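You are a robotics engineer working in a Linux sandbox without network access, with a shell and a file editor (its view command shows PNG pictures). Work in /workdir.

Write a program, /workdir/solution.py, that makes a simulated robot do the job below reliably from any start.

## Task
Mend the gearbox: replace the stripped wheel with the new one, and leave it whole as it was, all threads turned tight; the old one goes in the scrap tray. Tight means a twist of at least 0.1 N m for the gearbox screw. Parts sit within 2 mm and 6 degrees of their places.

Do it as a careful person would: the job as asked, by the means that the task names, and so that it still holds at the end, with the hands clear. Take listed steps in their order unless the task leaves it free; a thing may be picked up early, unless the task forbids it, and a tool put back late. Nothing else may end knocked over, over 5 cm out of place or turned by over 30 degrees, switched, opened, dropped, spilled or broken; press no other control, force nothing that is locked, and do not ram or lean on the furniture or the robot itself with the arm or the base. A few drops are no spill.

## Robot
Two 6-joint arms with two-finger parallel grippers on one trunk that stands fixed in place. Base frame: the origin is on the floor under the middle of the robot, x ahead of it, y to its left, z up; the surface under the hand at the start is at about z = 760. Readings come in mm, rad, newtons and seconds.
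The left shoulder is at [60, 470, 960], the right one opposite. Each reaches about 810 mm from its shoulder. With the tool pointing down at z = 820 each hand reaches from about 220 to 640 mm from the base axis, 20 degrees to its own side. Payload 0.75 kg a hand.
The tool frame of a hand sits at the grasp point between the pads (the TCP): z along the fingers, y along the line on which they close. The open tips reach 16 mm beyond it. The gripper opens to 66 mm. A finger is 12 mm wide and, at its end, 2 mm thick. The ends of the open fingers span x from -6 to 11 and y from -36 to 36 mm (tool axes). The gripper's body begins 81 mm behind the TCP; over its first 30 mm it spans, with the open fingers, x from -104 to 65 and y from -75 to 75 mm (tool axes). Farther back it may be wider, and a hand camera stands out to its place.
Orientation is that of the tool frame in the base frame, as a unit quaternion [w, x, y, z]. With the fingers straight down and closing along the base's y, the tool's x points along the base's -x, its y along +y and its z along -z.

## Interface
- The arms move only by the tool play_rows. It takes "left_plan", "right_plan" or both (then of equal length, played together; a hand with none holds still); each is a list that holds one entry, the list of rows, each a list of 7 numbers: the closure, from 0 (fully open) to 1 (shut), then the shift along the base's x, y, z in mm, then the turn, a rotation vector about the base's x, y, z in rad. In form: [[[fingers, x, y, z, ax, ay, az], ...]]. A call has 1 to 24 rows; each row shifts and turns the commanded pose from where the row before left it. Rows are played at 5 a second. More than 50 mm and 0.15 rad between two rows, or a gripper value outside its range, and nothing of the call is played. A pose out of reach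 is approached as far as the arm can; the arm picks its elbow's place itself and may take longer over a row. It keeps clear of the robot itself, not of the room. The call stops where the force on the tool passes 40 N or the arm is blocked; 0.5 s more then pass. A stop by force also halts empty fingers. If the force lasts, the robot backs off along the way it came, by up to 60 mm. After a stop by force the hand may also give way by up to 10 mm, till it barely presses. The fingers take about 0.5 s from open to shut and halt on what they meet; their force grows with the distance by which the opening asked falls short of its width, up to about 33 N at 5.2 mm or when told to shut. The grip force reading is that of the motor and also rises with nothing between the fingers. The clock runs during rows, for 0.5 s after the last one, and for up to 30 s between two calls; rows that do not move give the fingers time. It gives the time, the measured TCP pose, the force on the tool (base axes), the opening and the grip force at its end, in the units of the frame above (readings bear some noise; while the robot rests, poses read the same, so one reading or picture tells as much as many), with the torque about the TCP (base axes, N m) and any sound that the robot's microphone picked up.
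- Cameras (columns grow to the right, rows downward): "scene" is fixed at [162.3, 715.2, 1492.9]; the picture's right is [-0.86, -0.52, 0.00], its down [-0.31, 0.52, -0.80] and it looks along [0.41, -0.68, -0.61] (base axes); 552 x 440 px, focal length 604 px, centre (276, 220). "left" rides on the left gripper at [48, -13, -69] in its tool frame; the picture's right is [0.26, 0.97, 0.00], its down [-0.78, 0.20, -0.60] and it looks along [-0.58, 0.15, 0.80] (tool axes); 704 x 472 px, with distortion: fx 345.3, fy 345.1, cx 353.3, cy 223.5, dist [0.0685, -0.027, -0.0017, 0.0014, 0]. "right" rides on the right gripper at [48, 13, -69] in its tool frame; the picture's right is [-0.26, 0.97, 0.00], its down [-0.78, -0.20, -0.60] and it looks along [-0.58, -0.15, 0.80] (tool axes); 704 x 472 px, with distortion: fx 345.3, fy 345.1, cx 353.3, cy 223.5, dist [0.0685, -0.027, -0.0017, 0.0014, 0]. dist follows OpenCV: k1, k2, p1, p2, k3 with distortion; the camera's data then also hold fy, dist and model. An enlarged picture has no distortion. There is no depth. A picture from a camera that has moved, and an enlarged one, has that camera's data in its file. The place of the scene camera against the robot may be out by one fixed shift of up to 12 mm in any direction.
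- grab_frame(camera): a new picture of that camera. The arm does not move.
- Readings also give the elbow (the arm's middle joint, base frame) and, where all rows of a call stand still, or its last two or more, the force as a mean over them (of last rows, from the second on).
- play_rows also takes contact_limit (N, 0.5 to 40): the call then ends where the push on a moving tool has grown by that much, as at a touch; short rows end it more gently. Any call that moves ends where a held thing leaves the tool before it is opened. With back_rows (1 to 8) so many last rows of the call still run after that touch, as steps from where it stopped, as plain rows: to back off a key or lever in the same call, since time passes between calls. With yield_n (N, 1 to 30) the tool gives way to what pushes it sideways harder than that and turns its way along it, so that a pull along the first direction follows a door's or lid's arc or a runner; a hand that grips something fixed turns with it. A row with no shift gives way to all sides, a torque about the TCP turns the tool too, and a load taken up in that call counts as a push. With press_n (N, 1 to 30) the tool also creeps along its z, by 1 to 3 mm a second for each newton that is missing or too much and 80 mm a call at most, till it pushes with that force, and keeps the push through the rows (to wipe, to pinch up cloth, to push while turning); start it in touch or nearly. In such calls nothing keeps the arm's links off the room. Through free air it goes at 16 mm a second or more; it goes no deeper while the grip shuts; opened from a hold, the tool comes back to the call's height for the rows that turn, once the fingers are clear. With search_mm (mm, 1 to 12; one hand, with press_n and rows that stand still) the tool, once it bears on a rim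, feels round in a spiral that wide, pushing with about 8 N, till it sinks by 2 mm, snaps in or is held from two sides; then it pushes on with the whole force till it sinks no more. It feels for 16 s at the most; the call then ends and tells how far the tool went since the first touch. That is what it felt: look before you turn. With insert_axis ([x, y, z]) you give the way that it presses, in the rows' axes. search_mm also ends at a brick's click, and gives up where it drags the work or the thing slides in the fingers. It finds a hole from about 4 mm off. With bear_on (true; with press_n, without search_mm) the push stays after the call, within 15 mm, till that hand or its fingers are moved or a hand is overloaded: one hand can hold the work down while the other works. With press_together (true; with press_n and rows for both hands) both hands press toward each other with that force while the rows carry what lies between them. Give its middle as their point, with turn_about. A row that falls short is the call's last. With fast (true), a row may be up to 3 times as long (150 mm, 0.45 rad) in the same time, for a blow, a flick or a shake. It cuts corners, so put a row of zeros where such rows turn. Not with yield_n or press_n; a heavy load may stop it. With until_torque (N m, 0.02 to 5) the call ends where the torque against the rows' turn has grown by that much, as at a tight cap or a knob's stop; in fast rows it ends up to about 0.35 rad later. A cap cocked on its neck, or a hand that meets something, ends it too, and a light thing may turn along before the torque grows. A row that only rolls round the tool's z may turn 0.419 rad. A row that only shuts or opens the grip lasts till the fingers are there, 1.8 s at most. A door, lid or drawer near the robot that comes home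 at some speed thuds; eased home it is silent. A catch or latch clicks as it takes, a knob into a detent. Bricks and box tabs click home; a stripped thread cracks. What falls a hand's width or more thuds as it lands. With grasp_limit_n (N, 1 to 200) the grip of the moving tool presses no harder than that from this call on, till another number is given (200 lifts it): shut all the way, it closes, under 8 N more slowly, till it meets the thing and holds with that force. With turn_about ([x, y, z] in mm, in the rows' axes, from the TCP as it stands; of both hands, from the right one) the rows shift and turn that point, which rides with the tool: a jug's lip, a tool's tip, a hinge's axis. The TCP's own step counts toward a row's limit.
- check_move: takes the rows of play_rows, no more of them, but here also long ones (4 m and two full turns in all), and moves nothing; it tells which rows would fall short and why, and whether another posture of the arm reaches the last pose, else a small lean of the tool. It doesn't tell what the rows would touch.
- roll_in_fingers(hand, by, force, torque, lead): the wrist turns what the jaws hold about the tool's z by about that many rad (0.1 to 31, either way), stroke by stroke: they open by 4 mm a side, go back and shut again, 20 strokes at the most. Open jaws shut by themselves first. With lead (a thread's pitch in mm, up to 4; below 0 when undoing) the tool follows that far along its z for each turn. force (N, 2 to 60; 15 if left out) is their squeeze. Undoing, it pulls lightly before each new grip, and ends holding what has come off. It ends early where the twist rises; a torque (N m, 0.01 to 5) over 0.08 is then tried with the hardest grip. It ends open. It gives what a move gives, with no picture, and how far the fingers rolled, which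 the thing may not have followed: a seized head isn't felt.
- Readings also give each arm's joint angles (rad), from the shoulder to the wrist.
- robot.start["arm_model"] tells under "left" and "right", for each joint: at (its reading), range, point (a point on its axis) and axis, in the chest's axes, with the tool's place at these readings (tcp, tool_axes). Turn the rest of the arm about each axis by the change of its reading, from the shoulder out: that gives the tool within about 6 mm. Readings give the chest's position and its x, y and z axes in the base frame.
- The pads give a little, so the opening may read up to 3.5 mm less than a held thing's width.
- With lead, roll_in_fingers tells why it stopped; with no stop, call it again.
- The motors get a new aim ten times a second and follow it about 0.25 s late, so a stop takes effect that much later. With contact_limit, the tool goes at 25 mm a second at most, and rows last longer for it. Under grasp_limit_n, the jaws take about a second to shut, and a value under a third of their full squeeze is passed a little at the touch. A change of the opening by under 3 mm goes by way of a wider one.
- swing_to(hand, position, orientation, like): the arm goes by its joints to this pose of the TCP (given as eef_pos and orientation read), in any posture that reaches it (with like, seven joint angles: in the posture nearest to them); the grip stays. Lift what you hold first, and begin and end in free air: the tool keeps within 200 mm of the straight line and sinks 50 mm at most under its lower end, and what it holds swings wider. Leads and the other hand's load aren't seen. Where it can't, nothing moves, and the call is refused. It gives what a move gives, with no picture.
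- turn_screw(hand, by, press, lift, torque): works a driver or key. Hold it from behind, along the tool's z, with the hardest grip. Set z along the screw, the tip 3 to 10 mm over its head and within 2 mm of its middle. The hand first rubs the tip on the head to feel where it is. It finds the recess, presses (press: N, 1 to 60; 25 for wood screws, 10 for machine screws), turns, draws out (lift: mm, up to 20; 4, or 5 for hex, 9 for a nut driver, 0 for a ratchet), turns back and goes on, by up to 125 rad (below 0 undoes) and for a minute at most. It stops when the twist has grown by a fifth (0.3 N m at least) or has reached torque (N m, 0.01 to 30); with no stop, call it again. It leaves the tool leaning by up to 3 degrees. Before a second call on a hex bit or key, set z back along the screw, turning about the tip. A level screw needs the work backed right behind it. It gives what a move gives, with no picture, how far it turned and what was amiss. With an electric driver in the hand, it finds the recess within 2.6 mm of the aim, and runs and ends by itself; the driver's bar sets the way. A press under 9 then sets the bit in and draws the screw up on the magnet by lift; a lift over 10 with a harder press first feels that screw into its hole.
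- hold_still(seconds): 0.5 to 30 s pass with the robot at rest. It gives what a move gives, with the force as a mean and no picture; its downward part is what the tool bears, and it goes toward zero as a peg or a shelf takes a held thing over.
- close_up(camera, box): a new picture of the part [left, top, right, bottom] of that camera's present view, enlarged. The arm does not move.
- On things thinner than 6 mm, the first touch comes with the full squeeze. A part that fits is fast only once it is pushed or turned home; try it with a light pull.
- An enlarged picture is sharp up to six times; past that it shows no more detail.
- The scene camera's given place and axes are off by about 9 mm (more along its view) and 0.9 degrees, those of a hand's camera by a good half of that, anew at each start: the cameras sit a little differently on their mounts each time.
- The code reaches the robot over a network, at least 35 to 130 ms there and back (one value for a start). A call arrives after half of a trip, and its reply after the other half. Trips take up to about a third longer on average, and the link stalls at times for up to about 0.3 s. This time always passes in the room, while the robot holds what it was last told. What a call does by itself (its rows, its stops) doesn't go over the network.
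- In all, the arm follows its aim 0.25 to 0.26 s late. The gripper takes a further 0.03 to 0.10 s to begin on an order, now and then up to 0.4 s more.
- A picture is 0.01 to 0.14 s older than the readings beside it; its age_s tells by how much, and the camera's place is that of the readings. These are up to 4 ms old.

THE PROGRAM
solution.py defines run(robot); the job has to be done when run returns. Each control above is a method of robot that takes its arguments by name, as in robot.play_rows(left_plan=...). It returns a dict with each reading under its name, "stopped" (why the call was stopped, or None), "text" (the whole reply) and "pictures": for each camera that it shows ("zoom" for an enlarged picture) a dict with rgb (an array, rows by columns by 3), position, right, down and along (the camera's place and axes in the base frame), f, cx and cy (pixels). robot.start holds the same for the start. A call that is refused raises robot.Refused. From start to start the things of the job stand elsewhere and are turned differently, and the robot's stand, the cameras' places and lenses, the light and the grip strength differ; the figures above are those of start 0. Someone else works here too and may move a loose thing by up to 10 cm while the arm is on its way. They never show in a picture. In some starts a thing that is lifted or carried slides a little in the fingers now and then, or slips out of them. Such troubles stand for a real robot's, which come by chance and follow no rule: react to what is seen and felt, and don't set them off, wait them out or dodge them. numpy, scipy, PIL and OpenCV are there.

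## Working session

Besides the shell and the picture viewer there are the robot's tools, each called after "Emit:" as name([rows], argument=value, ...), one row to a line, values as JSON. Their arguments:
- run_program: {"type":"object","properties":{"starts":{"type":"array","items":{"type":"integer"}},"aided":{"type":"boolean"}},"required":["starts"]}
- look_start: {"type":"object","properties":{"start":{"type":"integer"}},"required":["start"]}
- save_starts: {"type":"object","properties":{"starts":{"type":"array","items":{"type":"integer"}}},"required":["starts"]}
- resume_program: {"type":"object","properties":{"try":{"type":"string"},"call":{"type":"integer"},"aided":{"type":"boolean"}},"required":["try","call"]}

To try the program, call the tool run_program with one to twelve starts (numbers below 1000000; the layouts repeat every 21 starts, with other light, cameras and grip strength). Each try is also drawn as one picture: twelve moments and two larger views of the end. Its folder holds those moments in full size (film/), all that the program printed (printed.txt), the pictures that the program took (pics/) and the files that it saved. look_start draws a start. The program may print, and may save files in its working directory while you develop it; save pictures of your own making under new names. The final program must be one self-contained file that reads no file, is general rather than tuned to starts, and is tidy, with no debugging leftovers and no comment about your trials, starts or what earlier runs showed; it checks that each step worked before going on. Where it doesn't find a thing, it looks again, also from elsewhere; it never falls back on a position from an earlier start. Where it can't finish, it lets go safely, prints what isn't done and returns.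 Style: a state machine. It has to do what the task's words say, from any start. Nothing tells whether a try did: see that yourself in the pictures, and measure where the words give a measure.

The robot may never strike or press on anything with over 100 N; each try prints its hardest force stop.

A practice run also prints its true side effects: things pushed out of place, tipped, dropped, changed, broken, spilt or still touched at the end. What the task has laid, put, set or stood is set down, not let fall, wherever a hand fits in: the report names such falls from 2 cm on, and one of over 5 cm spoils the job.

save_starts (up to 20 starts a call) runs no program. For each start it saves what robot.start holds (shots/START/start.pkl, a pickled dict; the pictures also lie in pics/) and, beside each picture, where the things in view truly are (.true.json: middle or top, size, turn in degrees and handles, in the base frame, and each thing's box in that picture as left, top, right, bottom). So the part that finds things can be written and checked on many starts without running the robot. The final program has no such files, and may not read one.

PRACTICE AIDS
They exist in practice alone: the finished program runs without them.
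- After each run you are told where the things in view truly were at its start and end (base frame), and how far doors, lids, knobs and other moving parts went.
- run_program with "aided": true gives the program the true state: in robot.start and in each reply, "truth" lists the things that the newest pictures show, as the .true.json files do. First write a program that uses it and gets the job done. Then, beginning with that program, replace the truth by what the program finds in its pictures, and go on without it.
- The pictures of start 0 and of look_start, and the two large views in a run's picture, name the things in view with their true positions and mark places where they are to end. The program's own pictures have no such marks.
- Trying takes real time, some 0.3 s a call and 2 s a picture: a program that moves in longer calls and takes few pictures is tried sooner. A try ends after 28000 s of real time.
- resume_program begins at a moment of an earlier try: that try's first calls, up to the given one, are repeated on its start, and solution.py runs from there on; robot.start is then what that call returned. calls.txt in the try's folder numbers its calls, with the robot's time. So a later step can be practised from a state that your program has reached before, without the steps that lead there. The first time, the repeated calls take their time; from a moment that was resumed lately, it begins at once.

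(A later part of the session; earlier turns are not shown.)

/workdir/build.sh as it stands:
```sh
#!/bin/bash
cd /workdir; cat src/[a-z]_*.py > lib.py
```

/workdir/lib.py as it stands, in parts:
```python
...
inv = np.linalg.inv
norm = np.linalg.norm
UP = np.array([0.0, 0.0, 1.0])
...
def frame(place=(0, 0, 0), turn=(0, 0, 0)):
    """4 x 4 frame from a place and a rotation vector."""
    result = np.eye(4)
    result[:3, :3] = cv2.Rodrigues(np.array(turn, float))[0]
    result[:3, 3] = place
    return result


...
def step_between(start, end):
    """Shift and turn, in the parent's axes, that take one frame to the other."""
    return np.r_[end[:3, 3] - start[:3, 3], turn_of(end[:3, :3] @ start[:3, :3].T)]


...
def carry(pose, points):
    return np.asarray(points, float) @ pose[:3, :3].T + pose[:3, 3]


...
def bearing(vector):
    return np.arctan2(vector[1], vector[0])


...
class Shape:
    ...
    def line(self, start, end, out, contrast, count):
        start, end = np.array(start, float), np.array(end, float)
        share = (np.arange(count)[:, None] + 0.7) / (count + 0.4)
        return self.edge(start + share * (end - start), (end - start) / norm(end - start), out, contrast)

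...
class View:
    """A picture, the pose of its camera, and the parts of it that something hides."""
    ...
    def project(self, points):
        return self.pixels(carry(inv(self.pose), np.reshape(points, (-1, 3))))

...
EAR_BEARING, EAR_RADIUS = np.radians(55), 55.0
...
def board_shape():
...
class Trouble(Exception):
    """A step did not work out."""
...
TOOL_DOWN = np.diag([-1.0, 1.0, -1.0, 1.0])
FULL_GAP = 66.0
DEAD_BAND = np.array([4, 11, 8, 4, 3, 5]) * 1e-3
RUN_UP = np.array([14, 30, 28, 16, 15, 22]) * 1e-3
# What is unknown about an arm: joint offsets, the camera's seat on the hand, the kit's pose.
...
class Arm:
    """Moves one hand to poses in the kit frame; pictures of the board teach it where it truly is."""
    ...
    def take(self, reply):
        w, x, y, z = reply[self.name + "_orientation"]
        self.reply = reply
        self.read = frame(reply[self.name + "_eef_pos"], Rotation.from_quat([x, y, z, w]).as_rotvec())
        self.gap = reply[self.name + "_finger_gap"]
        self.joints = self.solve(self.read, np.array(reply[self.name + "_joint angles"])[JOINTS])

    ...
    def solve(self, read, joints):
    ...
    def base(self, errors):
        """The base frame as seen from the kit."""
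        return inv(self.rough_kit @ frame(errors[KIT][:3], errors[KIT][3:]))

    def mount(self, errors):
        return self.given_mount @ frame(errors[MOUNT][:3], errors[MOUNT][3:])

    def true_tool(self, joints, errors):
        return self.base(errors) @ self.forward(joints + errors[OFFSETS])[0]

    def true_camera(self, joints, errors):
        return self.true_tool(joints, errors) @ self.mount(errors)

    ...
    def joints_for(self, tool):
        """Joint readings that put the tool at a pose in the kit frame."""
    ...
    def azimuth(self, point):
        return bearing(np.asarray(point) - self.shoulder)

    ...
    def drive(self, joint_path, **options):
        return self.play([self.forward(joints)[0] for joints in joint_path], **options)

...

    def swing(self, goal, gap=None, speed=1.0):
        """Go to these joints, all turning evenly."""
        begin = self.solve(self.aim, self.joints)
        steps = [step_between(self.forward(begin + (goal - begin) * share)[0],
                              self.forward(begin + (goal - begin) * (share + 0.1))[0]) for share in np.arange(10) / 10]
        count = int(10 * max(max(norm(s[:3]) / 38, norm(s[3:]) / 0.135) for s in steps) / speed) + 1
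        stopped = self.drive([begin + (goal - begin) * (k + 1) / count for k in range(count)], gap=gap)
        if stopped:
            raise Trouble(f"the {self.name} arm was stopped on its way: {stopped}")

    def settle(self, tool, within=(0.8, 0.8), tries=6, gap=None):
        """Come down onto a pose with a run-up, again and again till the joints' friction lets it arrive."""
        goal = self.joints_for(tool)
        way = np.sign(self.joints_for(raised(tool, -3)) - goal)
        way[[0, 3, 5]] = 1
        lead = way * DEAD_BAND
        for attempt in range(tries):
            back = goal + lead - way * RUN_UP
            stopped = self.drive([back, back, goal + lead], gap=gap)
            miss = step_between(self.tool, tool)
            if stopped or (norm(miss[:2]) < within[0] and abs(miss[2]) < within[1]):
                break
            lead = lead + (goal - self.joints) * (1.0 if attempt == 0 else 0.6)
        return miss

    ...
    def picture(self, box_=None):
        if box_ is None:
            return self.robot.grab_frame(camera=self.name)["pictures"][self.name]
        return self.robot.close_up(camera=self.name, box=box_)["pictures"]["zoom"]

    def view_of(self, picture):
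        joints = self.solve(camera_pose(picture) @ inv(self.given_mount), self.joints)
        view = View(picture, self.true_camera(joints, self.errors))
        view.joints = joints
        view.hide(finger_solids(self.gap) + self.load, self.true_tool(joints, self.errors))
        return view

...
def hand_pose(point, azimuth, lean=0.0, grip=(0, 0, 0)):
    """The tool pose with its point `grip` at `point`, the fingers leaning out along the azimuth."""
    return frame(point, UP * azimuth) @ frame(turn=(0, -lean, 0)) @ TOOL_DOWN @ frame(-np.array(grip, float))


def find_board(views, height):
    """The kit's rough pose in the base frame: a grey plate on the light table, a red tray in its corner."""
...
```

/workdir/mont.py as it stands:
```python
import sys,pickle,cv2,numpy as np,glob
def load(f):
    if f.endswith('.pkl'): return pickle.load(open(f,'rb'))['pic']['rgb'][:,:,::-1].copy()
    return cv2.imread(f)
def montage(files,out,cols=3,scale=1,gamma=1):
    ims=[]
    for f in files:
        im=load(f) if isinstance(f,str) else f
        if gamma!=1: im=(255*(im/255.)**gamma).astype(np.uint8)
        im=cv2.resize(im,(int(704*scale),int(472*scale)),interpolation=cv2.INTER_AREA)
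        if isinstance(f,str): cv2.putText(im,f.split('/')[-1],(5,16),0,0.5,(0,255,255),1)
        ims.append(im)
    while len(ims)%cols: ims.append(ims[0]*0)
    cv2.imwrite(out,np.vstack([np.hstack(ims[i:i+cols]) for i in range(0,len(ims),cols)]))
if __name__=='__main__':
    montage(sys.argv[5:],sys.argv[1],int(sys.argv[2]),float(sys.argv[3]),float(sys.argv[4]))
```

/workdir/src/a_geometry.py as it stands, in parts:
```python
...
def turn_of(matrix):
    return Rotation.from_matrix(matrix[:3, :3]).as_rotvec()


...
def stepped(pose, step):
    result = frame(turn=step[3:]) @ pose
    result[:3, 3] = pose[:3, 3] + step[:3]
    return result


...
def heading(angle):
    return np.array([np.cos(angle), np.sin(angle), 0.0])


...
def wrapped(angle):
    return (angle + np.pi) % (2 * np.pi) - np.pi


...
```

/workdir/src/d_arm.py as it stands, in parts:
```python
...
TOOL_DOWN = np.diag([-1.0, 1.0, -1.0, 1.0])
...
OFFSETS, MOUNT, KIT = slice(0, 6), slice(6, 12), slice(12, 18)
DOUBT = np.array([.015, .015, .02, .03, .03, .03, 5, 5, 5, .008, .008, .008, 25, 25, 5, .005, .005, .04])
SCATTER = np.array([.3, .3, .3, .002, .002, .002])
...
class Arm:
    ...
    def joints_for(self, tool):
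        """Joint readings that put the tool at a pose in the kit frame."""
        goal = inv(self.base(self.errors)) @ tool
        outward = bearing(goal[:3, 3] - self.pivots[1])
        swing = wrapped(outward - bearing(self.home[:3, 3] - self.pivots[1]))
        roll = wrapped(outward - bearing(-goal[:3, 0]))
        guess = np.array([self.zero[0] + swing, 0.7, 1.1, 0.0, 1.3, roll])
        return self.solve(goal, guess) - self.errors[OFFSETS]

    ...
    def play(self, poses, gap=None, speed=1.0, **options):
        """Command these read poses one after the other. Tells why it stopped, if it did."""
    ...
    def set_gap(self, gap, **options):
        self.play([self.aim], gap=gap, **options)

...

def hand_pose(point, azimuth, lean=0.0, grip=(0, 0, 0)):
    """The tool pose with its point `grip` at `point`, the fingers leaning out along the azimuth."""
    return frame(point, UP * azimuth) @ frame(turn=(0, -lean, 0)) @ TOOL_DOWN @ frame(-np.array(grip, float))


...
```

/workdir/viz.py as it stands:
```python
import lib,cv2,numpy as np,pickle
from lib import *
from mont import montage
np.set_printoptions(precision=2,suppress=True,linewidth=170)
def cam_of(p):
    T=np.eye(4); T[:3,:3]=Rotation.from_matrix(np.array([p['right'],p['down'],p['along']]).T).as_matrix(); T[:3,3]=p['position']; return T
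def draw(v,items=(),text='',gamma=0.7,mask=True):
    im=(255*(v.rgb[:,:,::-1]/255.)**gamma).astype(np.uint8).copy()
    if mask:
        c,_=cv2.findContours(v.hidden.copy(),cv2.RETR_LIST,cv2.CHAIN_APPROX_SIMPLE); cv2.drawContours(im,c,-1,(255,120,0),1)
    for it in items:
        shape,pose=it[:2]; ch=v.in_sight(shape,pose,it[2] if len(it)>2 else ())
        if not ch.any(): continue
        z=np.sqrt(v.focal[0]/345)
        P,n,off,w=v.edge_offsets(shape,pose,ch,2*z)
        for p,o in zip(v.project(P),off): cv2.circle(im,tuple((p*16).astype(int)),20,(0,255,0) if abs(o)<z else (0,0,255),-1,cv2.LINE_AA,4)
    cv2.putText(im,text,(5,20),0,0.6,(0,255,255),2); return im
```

View /workdir/v/a.png

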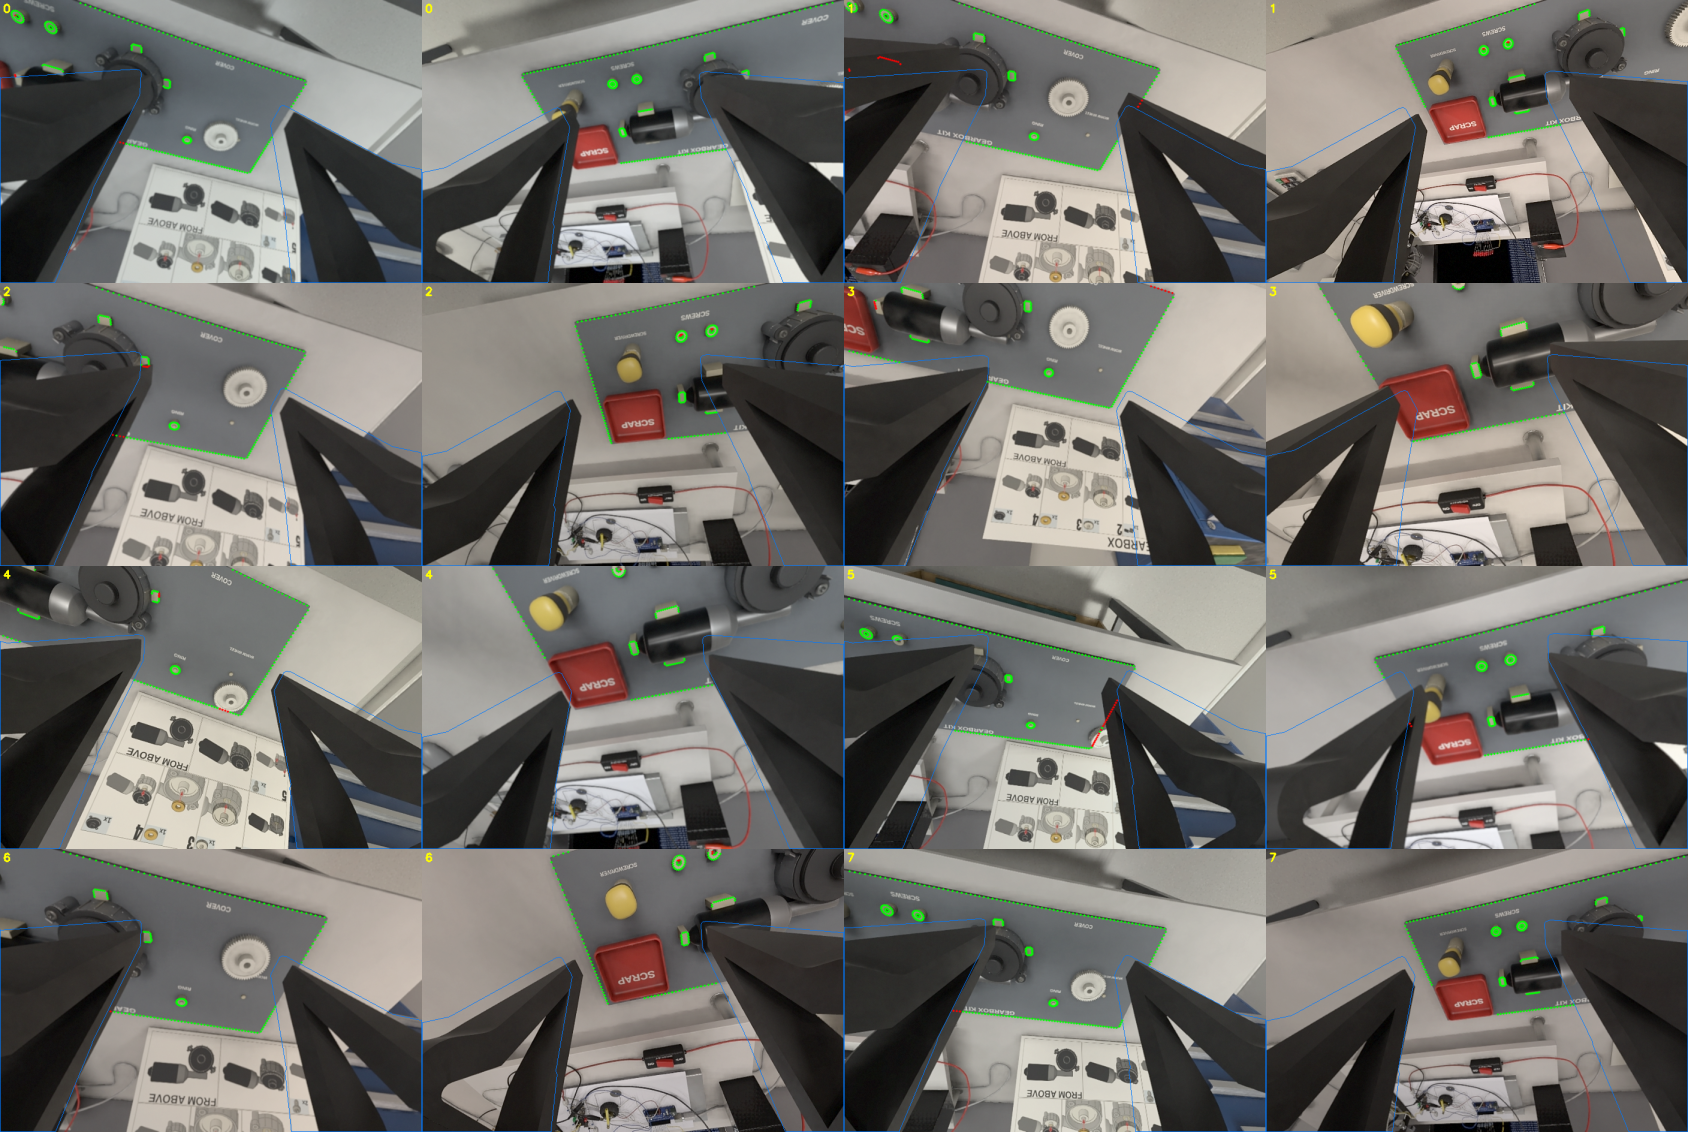

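```bash
cd /workdir; python3 - <<'E'
s=open('src/d_arm.py').read()
a=s.index("    def swing(self"); b=s.index("    def settle(")
s=s[:a]+'''    def lifted(self, joints, height):
        """These joints with the shoulder raised till the tool is at least that high."""
        joints = joints.copy()
        for _ in range(4):
            tool = self.true_tool(joints, self.errors)
            joints[1] -= max(height - tool[2, 3], 0) / norm((tool[:3, 3] - self.shoulder)[:2])
        return joints

    def travel(self, tool, gap=None, height=TRAVEL_HEIGHT):
        """Go to a pose by way of the free air above the kit."""
        begin, goal = self.solve(self.aim, self.joints), self.joints_for(tool)
        count = int(np.abs((goal - begin) * [14, 14, 10, 9, 9, 7.5]).max()) + 1
        over = [self.lifted(begin + (goal - begin) * k / count, height) for k in range(count + 1)]
        stopped = self.drive(over[:1]) if self.tool[2, 3] < height - 10 else None
        stopped = stopped or self.drive(over[1:] + [goal], gap=gap)
        if stopped:
            raise Trouble(f"the {self.name} arm was stopped on its way: {stopped}")

    def glide(self, tool, **options):
        """Go to a pose in a straight line."""
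        return self.drive([self.joints_for(tool)], **options)

'''+s[b:]
s=s.replace("FULL_GAP = 66.0\n","FULL_GAP = 66.0\nTRAVEL_HEIGHT = 135.0\n")
open('src/d_arm.py','w').write(s)
E
cat > src/f_job.py <<'E'

# ---------------------------------------------------------------- the job

BOARD_HEIGHT = 772.0
# Where each camera looks at the board from: the point below the hand, its height, the hand's roll.
SURVEY = {"right": [((0, -70), 170, 0.0), ((10, -130), 150, 1.7), ((-10, -90), 140, -1.7), ((-20, -50), 115, 0.3)],
          "left": [((10, 70), 170, 0.0), ((20, 130), 150, -1.7), ((10, 90), 140, 1.7), ((10, 50), 115, -0.3)]}


class Job:
    def __init__(self, robot):
        self.robot = robot
        self.arms = {name: Arm(robot, name) for name in ("right", "left")}
        self.board = board_shape()

    def park(self, arm):
        side = np.sign(arm.pivots[1][1])
        point = carry(arm.base(arm.errors), (290, side * 400, 1040))
        arm.travel(hand_pose(point, arm.azimuth(point)))

    def lookout(self, arm, point, height, roll=0.0):
        """A pose for looking at a point, over it or as near as the arm comfortably gets."""
        away = np.r_[point[:2], 0] - arm.shoulder * [1, 1, 0]
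        place = arm.shoulder * [1, 1, 0] + away * min(1, 545 / norm(away)) + UP * height
        return hand_pose(place, bearing(away) + roll)

    def locate(self):
        pictures = {name: self.robot.start["pictures"][name] for name in self.arms}
        kit = find_board([arm.view_of(pictures[name]) for name, arm in self.arms.items()], BOARD_HEIGHT)
        for name, arm in self.arms.items():
            arm.rough_kit = kit
            arm.sight_board(arm.view_of(pictures[name]), self.board)
        self.park(self.arms["left"])
        for name, arm in self.arms.items():
            taken = [pictures[name]]
            for point, height, roll in SURVEY[name]:
                arm.travel(self.lookout(arm, point, height, roll), gap=FULL_GAP)
                taken.append(arm.picture())
                arm.sight_board(arm.view_of(taken[-1]), self.board)
            arm.sight_fingers(taken)
            self.park(arm)
E
./build.sh
cat > harness.py <<'E'
import sys,pickle,time,os,traceback
sys.path.insert(0,'/workdir')
import numpy as np, cv2, lib, viz
from lib import *
class Spy:
    def __init__(s,robot,n=0):
        s._r=robot; s.start=robot.start; s.Refused=robot.Refused; s.n=n; s.t=0; s.log=[]; s.last=None; s.truth=None
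    def __getattr__(s,name):
        f=getattr(s._r,name)
        def call(**k):
            r=f(**k); s.n+=1; s.t=r.get('time_s',s.t); s.last=r
            if r.get('truth'): s.truth=r['truth']
            if r.get('stopped'): print(f'  [{s.n}] STOP {name}:',r['stopped'])
            if name not in('play_rows','grab_frame','close_up') or any(x in k for x in('press_n','until_torque','search_mm')) or 'sound' in r['text'] or 'heard' in r['text']:
                print(f'  [{s.n}] {name}:',' / '.join(l for l in r['text'].split('\n') if not l.startswith(('left_','right_','chest','time_s','left joints','right joints','truth')))[:500])
            s.log.append((s.n,name,k,{a:b for a,b in r.items() if a not in('pictures','truth')}))
            return r
        return call
def show(v,items=(),tag=''):
    cv2.imwrite(f'v{SPY.n:04d}_{tag}.jpg',viz.draw(v,items,f'{SPY.n} {tag}'),[1,92])
def keep(v,tag,**extra):
    d=dict(v.__dict__); d['rgb']=v.rgb.astype(np.uint8); d.pop('gray'); d.pop('fit',None); d['hidden']=np.packbits(v.hidden); d.update(extra)
    pickle.dump(d,open(f'k{SPY.n:04d}_{tag}.pkl','wb'))
_sb=Arm.sight_board
def sight_board(s,v,b,others=()):
    before=s.true_camera(v.joints,s.errors); ok=_sb(s,v,b,others); f=v.fit
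    tip=lambda c:carry(c@inv(s.mount(s.errors)),(4,0,16))
    print(f'  [{SPY.n}] board {s.name} {ok} n={f.count} share={f.share:.2f} dev={norm(f.deviation):.1f} tip-innov',tip(v.pose)-tip(before),'resid',tip(v.pose)-tip(s.true_camera(v.joints,s.errors)))
    show(v,[(b,np.eye(4) if ok else f.pose,others)],'board'); return ok
Arm.sight_board=sight_board
_sf=Arm.sight_fingers
def sight_fingers(s,p):
    e=s.errors.copy(); ok=_sf(s,p); print('  fingers',s.name,ok,'mount before',e[6:9],e[9:12]*1e3,'after',s.errors[6:9],s.errors[9:12]*1e3,'off',s.errors[:6]*1e3); return ok
Arm.sight_fingers=sight_fingers
def begin(robot,ckpt=None):
    global SPY
    if ckpt is None:
        SPY=Spy(robot); return Job(SPY)
    n,job=pickle.load(open(ckpt,'rb')); SPY=Spy(robot,n); job.robot=SPY
    for a in job.arms.values():
        a.robot=SPY
        if a.name+'_eef_pos' in robot.start: a.take(robot.start)
    return job
def checkpoint(job,tag):
    r=job.robot; job.robot=None
    for a in job.arms.values(): a.robot=None; a.reply={k:v for k,v in a.reply.items() if k!='pictures'}
    pickle.dump((r.n,job),open(f'ck{r.n:04d}_{tag}.pkl','wb')); job.robot=r
    for a in job.arms.values(): a.robot=r
    print(f'== {tag} call {r.n} t={r.t:.0f}',flush=True)
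def end():
    pickle.dump(SPY.log,open('log.pkl','wb')); print('END calls',SPY.n,'t',SPY.t)
def snap(arm,tag,point=None,width=220):
    if point is None: v=arm.view_of(arm.picture())
    else:
        v=View(SPY.start['pictures'][arm.name] if 'pictures' in SPY.start and arm.name in SPY.start['pictures'] else NATIVE,arm.true_camera(arm.joints,arm.errors))
        u,w=v.project(point)[0]; hh=width*472/704; u=np.clip(u,width/2,704-width/2); w=np.clip(w,hh/2,472-hh/2)
        v=arm.view_of(arm.picture([int(u-width/2),int(w-hh/2),int(u+width/2),int(w+hh/2)]))
    show(v,tag=tag); keep(v,tag,tool=arm.tool,gap=arm.gap); return v
NATIVE=pickle.load(open('/workdir/shots/0/start.pkl','rb'))['pictures']['left']
E
cat > solution.py <<'E'
import sys; sys.path.insert(0,'/workdir')
from harness import *
def run(robot):
    job=begin(robot); job.locate(); checkpoint(job,'located'); end()
E
python3 - <<'E'
from viz import *
class R: pass
r=R(); r.start=pickle.load(open('shots/0/start.pkl','rb'))
for h in('left','right'):
    a=Arm(r,h); a.rough_kit=frame((405,-10,772)); print(a.limits.T)
    for roll in(0,1.7,-1.7,2.9,-2.9):
        T=hand_pose((0,0,100),a.azimuth((0,0,0))+roll,0.2); q=a.joints_for(T); print(h,roll,q,step_between(a.true_tool(q,a.errors),T))
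E
```

```text
[[-3.05 -1.82  0.03 -3.05 -1.83 -3.05]
 [ 3.05  1.22  3.11  3.05  2.2   3.05]]
left 0 [ 0.95  0.8   0.96  0.    1.18 -0.  ] [ 0. -0.  0.  0.  0. -0.]
left 1.7 [ 1.01  1.18  0.23 -0.2   1.77 -4.55] [ 0.91 -1.14 -0.03  0.   -0.   -0.  ]
left -1.7 [0.88 1.28 0.1  0.2  1.86 4.57] [ 7.51 -9.37 20.28 -0.05 -0.04 -0.  ]
left 2.9 [ 0.96  1.25  0.1  -0.05  1.98 -3.38] [ 19.28 -26.67   5.64   0.    -0.    -0.  ]
left -2.9 [0.93 1.25 0.1  0.05 1.98 3.38] [ 19.13 -26.77   5.64  -0.     0.     0.  ]
[[-3.05 -1.82  0.03 -3.05 -1.83 -3.05]
 [ 3.05  1.22  3.11  3.05  2.2   3.05]]
right 0 [ 0.93  0.73  1.09 -0.    1.12 -0.  ] [ 0.  0.  0. -0.  0.  0.]
right 1.7 [ 0.86  0.97  0.64  0.2   1.57 -1.77] [ 0.  0.  0. -0.  0.  0.]
right -1.7 [ 0.99  0.97  0.64 -0.2   1.57  1.77] [ 0.  0.  0. -0.  0. -0.]
right 2.9 [ 0.91  1.25  0.1   0.05  1.99 -2.9 ] [10.28 13.79  3.02  0.    0.   -0.  ]
right -2.9 [ 0.94  1.25  0.1  -0.05  1.99  2.9 ] [10.38 13.75  3.03 -0.   -0.    0.  ]
```

```bash
cd /workdir; python3 - <<'E'
s=open('src/d_arm.py').read()
s=s.replace("""        swing = wrapped(outward - bearing(self.home[:3, 3] - self.pivots[1]))
        roll = wrapped(outward - bearing(-goal[:3, 0]))
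""","""        swing = wrapped(outward - bearing(self.home[:3, 3] - self.pivots[1])) * self.axes[0, 2]
        roll = wrapped(outward - bearing(goal[:3, 1]) + np.pi / 2) * (self.axes[5] @ self.home[:3, 2])
""")
s=s.replace('''def hand_pose(point, azimuth, lean=0.0, grip=(0, 0, 0)):
    """The tool pose with its point `grip` at `point`, the fingers leaning out along the azimuth."""
    return frame(point, UP * azimuth) @ frame(turn=(0, -lean, 0)) @ TOOL_DOWN @ frame(-np.array(grip, float))
''','''def hand_pose(point, azimuth, lean=0.0, roll=0.0, grip=(0, 0, 0)):
    """The tool pose with its point `grip` at `point`, the fingers leaning out along the azimuth."""
    leaning = frame(point, UP * azimuth) @ frame(turn=(0, -lean, 0))
    return leaning @ frame(turn=UP * roll) @ TOOL_DOWN @ frame(-np.array(grip, float))
''')
open('src/d_arm.py','w').write(s)
s=open('src/f_job.py').read()
s=s.replace("bearing(away) + roll)","bearing(away), roll=roll)")
open('src/f_job.py','w').write(s)
E
./build.sh
python3 - <<'E'
from viz import *
class R: pass
r=R(); r.start=pickle.load(open('shots/0/start.pkl','rb'))
for h in('left','right'):
    a=Arm(r,h); a.rough_kit=frame((405,-10,772)); print(a.axes.round(1).tolist())
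    for roll in(0,1.7,-1.7,2.9,-2.9):
        T=hand_pose((0,0,100),a.azimuth((0,0,0)),0.2,roll); q=a.joints_for(T); print(h,roll,q,step_between(a.true_tool(q,a.errors),T))
E
```

```text
[[0.0, 0.0, -1.0], [0.9, 0.5, 0.0], [0.9, 0.5, 0.0], [-0.5, 0.9, -0.1], [0.9, 0.5, 0.0], [0.0, -0.0, 1.0]]
left 0 [ 0.95  0.8   0.96  0.    1.18 -0.  ] [ 0. -0.  0.  0.  0.  0.]
left 1.7 [0.95 0.8  0.96 0.   1.18 1.7 ] [ 0. -0.  0.  0.  0.  0.]
left -1.7 [ 0.95  0.8   0.96 -0.    1.18 -1.7 ] [ 0. -0.  0.  0.  0. -0.]
left 2.9 [0.95 0.8  0.96 0.   1.18 2.9 ] [ 0. -0.  0.  0.  0.  0.]
left -2.9 [ 0.95  0.8   0.96 -0.    1.18 -2.9 ] [ 0. -0.  0.  0.  0. -0.]
[[0.0, 0.0, 1.0], [-0.9, 0.5, 0.0], [-0.9, 0.5, 0.0], [0.5, 0.9, 0.1], [-0.9, 0.5, 0.0], [-0.0, -0.0, -1.0]]
right 0 [ 0.93  0.73  1.09 -0.    1.12 -0.  ] [ 0.  0.  0. -0.  0.  0.]
right 1.7 [ 0.93  0.73  1.09 -0.    1.12 -1.7 ] [ 0.  0.  0. -0.  0. -0.]
right -1.7 [0.93 0.73 1.09 0.   1.12 1.7 ] [ 0.  0.  0. -0.  0.  0.]
right 2.9 [ 0.93  0.73  1.09 -0.    1.12 -2.9 ] [ 0.  0.  0. -0.  0. -0.]
right -2.9 [0.93 0.73 1.09 0.   1.12 2.9 ] [ 0.  0.  0. -0.  0.  0.]
```

Emit:
run_program(starts=[0,2], aided=true)

```text
start 0: the program ran to its end; ended at 69 s after 23 calls; force stops 0; side effects: none; picture: runs/009_start0/film.png
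truly, at the start (base frame, mm): wheel middle [479.0, 178.0, 786.0], turned 69.0 degrees; gearbox cover middle [405.0, -10.0, 824.0], turned -125.0 degrees; gearbox screw middle [437.0, 35.0, 812.0], turned -90.0 degrees; gearbox screw middle [374.0, -55.0, 812.0], turned -90.0 degrees; scrap top [500.0, -280.0, 776.0], turned -90.0 degrees; yellow stubby screwdriver middle [375.0, -261.0, 820.0], turned 96.0 degrees; spare wiper motor middle [423.0, -69.0, 802.0], turned -90.0 degrees; gearbox kit board middle [445.0, -30.0, 784.0], turned -90.0 degrees; scrap tray middle [500.0, -280.0, 785.0], turned -90.0 degrees; red motor switch middle [638.0, -260.0, 878.0], turned to 12.0 degrees (shut -12.0, open 12.0); black switch box middle [638.0, -260.0, 865.0], turned -90.0 degrees
truly, at the end (base frame, mm): wheel middle [479.0, 178.0, 786.0], turned 69.0 degrees; gearbox cover middle [405.0, -10.0, 824.0], turned -125.0 degrees; gearbox screw middle [437.0, 35.0, 812.0], turned -90.0 degrees; scrap top [500.0, -280.0, 776.0], turned -90.0 degrees; yellow stubby screwdriver middle [375.0, -261.0, 820.0], turned 96.0 degrees; scrap tray middle [500.0, -280.0, 785.0], turned -90.0 degrees; red supply lead middle [650.0, -400.0, 861.0]; red motor switch middle [638.0, -260.0, 878.0], turned to 12.0 degrees (shut -12.0, open 12.0); black switch box middle [638.0, -260.0, 865.0], turned -90.0 degrees; black test lead middle [669.0, -493.0, 871.0]; spare wiper motor middle [423.0, -69.0, 802.0], turned -90.0 degrees
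truly, parts that move: red motor switch turns from -12 (shut) to 12 (open) degrees: 12 at the start, 12 to 12 on the way, 12 at the end
  [0] board right True n=230 share=1.00 dev=1.9 tip-innov [-17.43  21.13   7.13] resid [-0.02  0.06 -0.01]
  [0] board left True n=244 share=0.98 dev=1.4 tip-innov [-2.71 13.6  -0.86] resid [-0.03  0.05 -0.04]
  [3] board right True n=174 share=0.96 dev=1.7 tip-innov [ 3.79 -8.27 -0.08] resid [ 0.03 -0.05  0.01]
  [5] board right True n=164 share=0.95 dev=1.4 tip-innov [-3.53  0.67  0.37] resid [-0.04  0.01  0.17]
  [8] board right True n=116 share=0.94 dev=1.2 tip-innov [-0.32 -1.    0.14] resid [-0.03 -0.18  0.07]
  [10] board right True n=140 share=0.99 dev=0.6 tip-innov [-0.    0.   -0.11] resid [ 0.02 -0.01 -0.08]
  fingers right True mount before [-2.94 -0.46 -6.22] [1.45 3.58 1.44] after [-3.21  1.94 -9.6 ] [ 1.61 -0.52  4.46] off [ -3.32   1.63   7.36 -29.96   0.08 -24.32]
  [14] board left True n=150 share=1.00 dev=2.2 tip-innov [-5.9  -5.83 -0.07] resid [-0.04 -0.04 -0.  ]
  [16] board left True n=156 share=0.99 dev=1.9 tip-innov [ 9.31  0.62 -0.05] resid [ 0.31 -0.03 -0.06]
  [19] board left True n=85 share=1.00 dev=1.1 tip-innov [-0.28  0.88  0.25] resid [-0.08  0.17  0.1 ]
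  [21] board left True n=116 share=1.00 dev=0.7 tip-innov [-0.37 -0.14  0.21] resid [-0.14 -0.09  0.13]
  fingers left True mount before [-3.06 -0.94 -0.29] [ -1.6  -11.46 -11.5 ] after [-3.62 -1.46 -0.17] [ -1.04 -12.81  -8.71] off [  6.3   -3.    -2.6    6.49 -14.87  40.98]
== located call 23 t=69
END calls 23 t 69.4

start 2: the program ran to its end; ended at 67 s after 23 calls; force stops 0; side effects: none; picture: runs/009_start2/film.png
truly, at the start (base frame, mm): wheel middle [447.0, 164.0, 786.0], turned 82.0 degrees; gearbox cover middle [455.0, -60.0, 824.0], turned -125.0 degrees; gearbox screw middle [487.0, -15.0, 812.0], turned -90.0 degrees; gearbox screw middle [424.0, -105.0, 812.0], turned -90.0 degrees; scrap top [550.0, -330.0, 776.0], turned -90.0 degrees; yellow stubby screwdriver middle [425.0, -311.0, 820.0], turned 96.0 degrees; spare wiper motor middle [473.0, -119.0, 802.0], turned -90.0 degrees; scrap tray middle [550.0, -330.0, 785.0], turned -90.0 degrees; gearbox kit board middle [495.0, -80.0, 784.0], turned -90.0 degrees; red motor switch middle [688.0, -310.0, 878.0], turned to 12.0 degrees (shut -12.0, open 12.0); black switch box middle [688.0, -310.0, 865.0], turned -90.0 degrees; red supply lead middle [700.0, -450.0, 861.0]; red battery lead middle [743.0, -150.0, 880.0]
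truly, at the end (base frame, mm): wheel middle [447.0, 164.0, 786.0], turned 82.0 degrees; gearbox cover middle [455.0, -60.0, 824.0], turned -125.0 degrees; gearbox screw middle [487.0, -15.0, 812.0], turned -90.0 degrees; gearbox screw middle [424.0, -105.0, 812.0], turned -90.0 degrees; scrap top [550.0, -330.0, 776.0], turned -90.0 degrees; yellow stubby screwdriver middle [425.0, -311.0, 820.0], turned 96.0 degrees; scrap tray middle [550.0, -330.0, 785.0], turned -90.0 degrees; spare wiper motor middle [473.0, -119.0, 802.0], turned -90.0 degrees; red motor switch middle [688.0, -310.0, 878.0], turned to 12.0 degrees (shut -12.0, open 12.0); black switch box middle [688.0, -310.0, 865.0], turned -90.0 degrees; red supply lead middle [700.0, -450.0, 861.0]
truly, parts that move: red motor switch turns from -12 (shut) to 12 (open) degrees: 12 at the start, 12 to 12 on the way, 12 at the end
  [0] board right True n=187 share=0.97 dev=3.5 tip-innov [ 22.86 -33.82  -3.82] resid [ 0.05 -0.03  0.03]
  [0] board left True n=169 share=0.95 dev=2.1 tip-innov [ -0.86 -24.95   2.1 ] resid [ 0.01 -0.03  0.01]
  [3] board right True n=152 share=0.98 dev=2.3 tip-innov [11.9  -3.06  0.93] resid [ 0.06 -0.01  0.01]
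  [5] board right True n=177 share=0.94 dev=2.4 tip-innov [ 0.54 -0.93  0.44] resid [0.03 0.03 0.22]
  [8] board right True n=109 share=0.97 dev=1.2 tip-innov [ 1.07 -0.16 -0.02] resid [ 0.13 -0.02  0.04]
  [10] board right True n=136 share=1.00 dev=0.5 tip-innov [-0.07 -0.06  0.03] resid [-0.01 -0.05  0.02]
  fingers right True mount before [-5.85 -2.33  1.12] [-6.74 -0.99 -7.78] after [-6.25 -3.26  1.91] [-6.49 -3.81 -5.63] off [  2.95  -0.33   6.79  10.43  47.6  -93.4 ]
  [14] board left True n=126 share=1.00 dev=0.9 tip-innov [-1.8   3.83 -0.01] resid [-0.04  0.01 -0.03]
  [16] board left True n=93 share=1.00 dev=1.6 tip-innov [1.18 0.85 0.89] resid [ 0.37 -0.2   0.37]
  [19] board left True n=64 share=1.00 dev=0.5 tip-innov [-0.09 -0.19  0.2 ] resid [ 0.06 -0.05  0.15]
  [21] board left True n=117 share=1.00 dev=0.4 tip-innov [-0.36  0.03 -0.12] resid [-0.1  -0.02 -0.09]
  fingers left True mount before [-3.57 -2.79 -3.02] [-1.95 -0.22 -1.5 ] after [-4.21 -2.61 -4.81] [-2.73 -2.32  3.78] off [-8.18 -5.44  4.12 -3.18 14.21 30.65]
== located call 23 t=67
END calls 23 t 67.3
```

```bash
cd /workdir; sed -i 's/DOUBT = np.array(\[.015, .015, .02, .03, .03, .03,/DOUBT = np.array([.015, .015, .02, .035, .035, .05,/' src/d_arm.py; python3 - <<'E'
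s=open('src/d_arm.py').read()
s=s.replace('''    def settle(''','''    def roll(self, angle, **options):
        """Turn the hand about its own axis, anticlockwise as seen from above."""
        count = int(abs(angle) / 2.5) + 1
        return self.play([self.aim @ frame(turn=-UP * angle * (k + 1) / count) for k in range(count)], **options)

    def settle(''')
open('src/d_arm.py','w').write(s)
E
./build.sh; cat >> harness.py <<'E'
def truth(*names):
    for t in SPY.truth or []:
        if any(n in t['name'] for n in names) and 'centre' in t: print('     T',t['name'],t['centre'],t['size'],'yaw',t['yaw'],'tilt',t['tilt'],t['foot_top_z'])
def where(arm,tag='',grip=(0,0,16),ref=(0,0,0)):
    T=arm.tool; r=arm.reply; h=arm.name
    print(f'  [{SPY.n}] {tag}: tip',carry(T,grip)-ref,'z-axis',np.degrees(T[:2,2]),'roll %.2f'%arm.joints[5],'gap',arm.gap,'grip',r[h+'_gripper_force'],'F',r[h+'_wrist_force'],'M',r[h+'_torque'])
E
cat > solution.py <<'E'
import sys; sys.path.insert(0,'/workdir')
from harness import *
def run(robot):
    job=begin(robot,'/workdir/runs/009_start0/ck0023_located.pkl'); a=job.arms['right']
    S=-55*heading(EAR_BEARING); az=a.azimuth(S)
    P=lambda z,roll:hand_pose(S+UP*z,az,0,roll,grip=(1.5,0,16))
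    a.travel(P(70,-1.3),gap=18); v=a.view_of(a.picture()); a.sight_board(v,job.board)
    m=a.settle(P(44,-1.3),(0.8,0.6),10); where(a,'settled',ref=S); snap(a,'open',S+UP*45,150); truth('gearbox screw')
    checkpoint(job,'atA')
    a.set_gap(0); where(a,'shut',ref=S); snap(a,'shut',S+UP*45,150)
    for k in range(4):
        a.roll(0.15); where(a,'roll',ref=S)
    snap(a,'r1',S+UP*45,150); truth('gearbox screw')
    for k in range(4):
        a.roll(0.5); where(a,'roll',ref=S)
    snap(a,'r2',S+UP*45,150); truth('gearbox screw')
    a.set_gap(16); where(a,'open',ref=S); snap(a,'o2',S+UP*45,150); truth('gearbox screw')
    end()
E
```

```text
(no output)
```

Emit:
resume_program(try="009_start0", call=23, aided=true)

```text
start 0: the program ran to its end; ended at 95 s after 27 calls; force stops 0; side effects: gb case is still touched; picture: runs/010_start0/film.png
truly, at the start (base frame, mm): wheel middle [479.0, 178.0, 786.0], turned 69.0 degrees; gearbox cover middle [405.0, -10.0, 824.0], turned -125.0 degrees; gearbox screw middle [437.0, 35.0, 812.0], turned -90.0 degrees; gearbox screw middle [374.0, -55.0, 812.0], turned -90.0 degrees; scrap top [500.0, -280.0, 776.0], turned -90.0 degrees; yellow stubby screwdriver middle [375.0, -261.0, 820.0], turned 96.0 degrees; spare wiper motor middle [423.0, -69.0, 802.0], turned -90.0 degrees; gearbox kit board middle [445.0, -30.0, 784.0], turned -90.0 degrees; scrap tray middle [500.0, -280.0, 785.0], turned -90.0 degrees; red motor switch middle [638.0, -260.0, 878.0], turned to 12.0 degrees (shut -12.0, open 12.0); black switch box middle [638.0, -260.0, 865.0], turned -90.0 degrees
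truly, at the end (base frame, mm): wheel middle [479.0, 178.0, 786.0], turned 69.0 degrees; gearbox cover middle [405.0, -10.0, 824.0], turned -126.0 degrees; gearbox screw middle [437.0, 35.0, 812.0], turned -90.0 degrees; gearbox screw middle [373.0, -55.0, 812.0], turned 58.0 degrees; scrap top [500.0, -280.0, 776.0], turned -90.0 degrees; spare wiper motor middle [423.0, -69.0, 802.0], turned -91.0 degrees; gearbox kit board middle [445.0, -30.0, 784.0], turned -90.0 degrees; yellow stubby screwdriver middle [375.0, -261.0, 820.0], turned 96.0 degrees; scrap tray middle [500.0, -280.0, 785.0], turned -90.0 degrees; red battery lead middle [693.0, -100.0, 880.0]; black switch box middle [638.0, -260.0, 865.0], turned -90.0 degrees; red motor switch middle [638.0, -260.0, 878.0], turned to 12.0 degrees (shut -12.0, open 12.0); red crocodile clip middle [759.0, -128.0, 963.0], turned -85.0 degrees; lead battery middle [793.0, -131.0, 908.0], turned -85.0 degrees; red supply lead middle [650.0, -400.0, 861.0]; black battery lead middle [751.0, -277.0, 895.0]
truly, parts that move: red motor switch turns from -12 (shut) to 12 (open) degrees: 12 at the start, 12 to 12 on the way, 12 at the end
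  [25] board right True n=96 share=0.91 dev=1.5 tip-innov [ 1.17  0.32 -0.12] resid [ 0.6   0.08 -0.06]
  [35] settled: tip [ 0.77  0.68 43.82] z-axis [-0.12  0.05] roll 1.32 gap 17.9 grip 0.1 F [0.1, 1.5, 3.8] M [-0.12, -0.03, 0.12]
     T gearbox screw [437.0, 35.0, 812.0] [11.0, 11.0, 15.0] yaw -90.0 tilt 0 [804.0, 819.0]
     T gearbox screw [374.0, -55.0, 812.0] [11.0, 11.0, 15.0] yaw -90.0 tilt 0 [804.0, 819.0]
== atA call 36 t=86
  [37] shut: tip [-0.53  0.24 43.7 ] z-axis [-0.48 -0.  ] roll 1.32 gap 9.1 grip 33.1 F [0.5, 0.1, 6.5] M [-0.07, -0.08, 0.05]
  [39] roll: tip [-0.49  0.14 43.71] z-axis [-0.35 -0.03] roll 1.18 gap 9.1 grip 32.9 F [2.2, 1.6, 7.3] M [-0.05, -0.1, -0.08]
  [40] roll: tip [-0.52  0.04 43.8 ] z-axis [-0.45 -0.02] roll 1.03 gap 9.1 grip 33.4 F [0.1, 0.7, 6.7] M [0.0, -0.11, -0.07]
  [41] roll: tip [-0.51 -0.02 43.87] z-axis [-0.7  0.2] roll 0.87 gap 9.0 grip 33.1 F [2.2, 2.6, 8.4] M [-0.08, -0.14, -0.06]
  [42] roll: tip [-0.55 -0.23 43.87] z-axis [-0.84  0.18] roll 0.72 gap 9.0 grip 33.3 F [-2.1, -1.8, 6.0] M [-0.04, -0.07, -0.06]
     T gearbox screw [437.0, 35.0, 812.0] [11.0, 11.0, 15.0] yaw -91.0 tilt 0 [804.0, 819.0]
     T gearbox screw [373.0, -55.0, 812.0] [11.0, 11.0, 15.0] yaw -57.0 tilt 0 [804.0, 819.0]
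  [44] roll: tip [-0.41 -0.37 44.03] z-axis [-1.28  0.47] roll 0.21 gap 9.0 grip 32.5 F [-4.5, -7.3, 3.7] M [-0.06, -0.22, -0.08]
  [45] roll: tip [-0.05 -0.63 44.11] z-axis [-1.79  0.34] roll -0.29 gap 9.0 grip 32.5 F [-2.6, -3.8, 5.4] M [-0.04, -0.1, -0.11]
  [46] roll: tip [ 0.15 -0.7  44.13] z-axis [-2.27 -0.19] roll -0.78 gap 9.0 grip 33.4 F [-6.1, -8.9, 2.8] M [0.18, -0.2, -0.13]
  [47] roll: tip [ 0.42 -0.54 44.23] z-axis [-2.41 -0.34] roll -1.28 gap 9.0 grip 33.0 F [-0.2, -1.8, 3.2] M [0.0, 0.13, -0.12]
     T gearbox screw [437.0, 35.0, 812.0] [11.0, 11.0, 15.0] yaw -91.0 tilt 0 [804.0, 819.0]
     T gearbox screw [373.0, -55.0, 812.0] [11.0, 11.0, 15.0] yaw 58.0 tilt 0 [804.0, 819.0]
  [49] open: tip [-1.46 -1.96 43.57] z-axis [-2.87 -1.02] roll -1.29 gap 16.1 grip 0.4 F [-6.2, -8.8, 2.7] M [0.09, -0.11, -0.13]
     T gearbox screw [437.0, 35.0, 812.0] [11.0, 11.0, 15.0] yaw -90.0 tilt 0 [804.0, 819.0]
     T gearbox screw [373.0, -55.0, 812.0] [11.0, 11.0, 15.0] yaw 58.0 tilt 0 [804.0, 819.0]
END calls 50 t 94.8
```

```bash
cd /workdir; python3 mont.py v/a.png 3 0.8 1 runs/010_start0/v*.jpg; cat > t3.py <<'E'
from viz import *
import sys
def tool_of(r,h):
    q=r[h+'_orientation']; return frame(r[h+'_eef_pos'],Rotation.from_quat([*q[1:],q[0]]).as_rotvec())
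for s,files in((0,['runs/009_start0/log.pkl','runs/010_start0/log.pkl']),(2,['runs/009_start2/log.pkl'])):
  st=pickle.load(open(f'shots/{s}/start.pkl','rb')); aim={h:tool_of(st,h) for h in('left','right')}
  for h in aim: print(h,'start',aim[h][:3,3],np.degrees(turn_of(inv(aim[h])@TOOL_DOWN)))
  for f in files:
    for n,name,k,r in pickle.load(open(f,'rb')):
        for h in aim:
            if h+'_plan' in k:
                for row in k[h+'_plan'][0]: aim[h]=stepped(aim[h],np.array(row[1:]))
                T=tool_of(r,h); print(n,h,T[:3,3]-aim[h][:3,3],np.degrees(turn_of(inv(aim[h])@T)),r[h+'_joint angles'][-1])
E
python3 t3.py
```

```text
left start [ 270.4  103.8 1074.7] [ 1.15 -0.57 -0.11]
right start [ 266.2 -112.6 1064.1] [-1.03 -0.57  0.34]
1 left [-0.07 -2.07  5.77] [1.15 0.35 0.24] -0.007
2 right [-3.14 -3.16 -1.65] [-0.97  1.02  0.29] -0.014
4 right [-2.43  0.28 -9.06] [-3.25 -1.    0.25] -1.688
6 right [-2.85 -4.36 -1.54] [ 0.44 -0.54 -0.21] 1.461
7 right [-1.69 -4.78 -1.55] [ 0.32 -0.78 -0.05] 1.723
9 right [-1.17 -3.98 -0.92] [-1.32  0.57  0.74] -0.288
11 right [ -2.72  -5.37 -17.26] [-1.93  2.37  0.69] -0.29
12 right [1.04 1.49 3.99] [-1.14  0.16 -0.54] -0.002
13 left [-2.15  2.65 -1.61] [ 1.08  0.76 -0.09] -0.002
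15 left [ -3.    -0.13 -10.36] [ 3.42 -0.89 -0.02] -1.71
17 left [-2.25  4.59 -2.61] [-0.55 -0.4   0.25] 1.401
18 left [-1.86  4.62 -1.59] [-0.47 -0.52  0.11] 1.663
20 left [-1.72  4.59 -1.23] [ 1.68  0.8  -0.61] -0.342
22 left [ -2.69   5.65 -16.51] [ 2.19  2.31 -0.61] -0.342
23 left [ 1.06 -1.34  5.05] [1.32 0.22 0.34] -0.059
24 right [-2.11 -3.78 -1.36] [ 0.28 -0.27  0.14] 1.325
26 right [ 4.1  -1.51  6.82] [-0.99 -0.96 -0.03] 1.325
27 right [ 3.94 -2.4   5.76] [-0.76 -0.88  0.27] 1.321
28 right [ 4.32 -2.24  5.23] [-0.78 -1.03  0.19] 1.318
29 right [ 3.6  -1.96  4.44] [-0.8  -0.86  0.11] 1.316
30 right [ 4.14 -2.33  3.75] [-0.65 -1.16  0.43] 1.323
31 right [ 3.12 -1.91  3.34] [-0.76 -0.68  0.02] 1.311
32 right [ 3.09 -2.22  2.82] [-0.65 -0.83  0.18] 1.319
33 right [ 2.85 -2.34  2.31] [-0.68 -0.7   0.46] 1.325
34 right [ 1.42 -2.14  1.89] [-0.38 -0.92 -0.2 ] 1.314
35 right [ 1.46 -0.98  2.03] [-0.49 -0.72 -0.16] 1.316
37 right [ 0.26 -1.38  1.93] [-0.31 -0.41 -0.05] 1.316
39 right [ 0.26 -1.48  1.93] [-0.25 -0.58  0.4 ] 1.176
40 right [ 0.26 -1.58  2.03] [-0.16 -0.51  0.81] 1.033
41 right [ 0.36 -1.68  2.13] [-0.31 -0.3   0.58] 0.873
42 right [ 0.36 -1.88  2.13] [-0.27 -0.2   0.79] 0.726
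44 right [ 0.66 -2.08  2.33] [-0.66 -0.16  0.65] 0.213
45 right [ 1.16 -2.28  2.43] [-0.92 -0.14  0.88] -0.286
46 right [ 1.46 -2.18  2.43] [-1.28 -0.1   1.1 ] -0.785
47 right [ 1.76 -1.98  2.53] [-1.27 -0.66  1.15] -1.281
49 right [-0.04 -3.18  1.83] [-2.05 -0.39  0.7 ] -1.288
left start [ 346.3   69.  1029.8] [ 1.15 -0.8  -0.34]
right start [ 371.5 -279.8 1063.3] [-0.57 -1.03 -0.34]
1 left [-0.46 -0.4   8.02] [ 1.19  0.01 -0.27] -0.042
2 right [-1.92 -4.75 -4.5 ] [-0.43  0.56  0.78] 0.056
4 right [ -3.34   1.72 -11.3 ] [-2.7  -0.99  0.1 ] -1.614
6 right [-2.83 -3.69 -5.76] [ 1.13 -0.84 -0.23] 1.532
7 right [-2.36 -3.91 -2.57] [ 1.08 -1.1  -0.22] 1.792
9 right [-1.01 -3.51 -1.3 ] [-0.9  -0.01  0.53] -0.216
11 right [ -3.02  -5.11 -18.08] [-1.25  2.13  0.42] -0.216
12 right [-0.05  4.09  1.66] [-0.48 -0.31 -0.7 ] 0.089
13 left [-2.58  1.97  1.39] [1.39 0.37 0.04] -0.038
15 left [-4.76 -0.42  1.46] [ 2.82 -0.99  0.04] -1.721
17 left [-0.44  4.68 -7.83] [-0.86 -0.43  0.25] 1.412
18 left [-0.84  4.   -6.36] [-0.59 -1.28  0.03] 1.684
20 left [-0.71  2.95  5.99] [ 1.48 -0.25 -0.48] -0.328
22 left [ -3.17   6.02 -13.84] [ 2.26  2.04 -0.42] -0.328
23 left [ 0.58 -0.16  7.07] [ 1.43 -0.05  0.46] -0.061
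```

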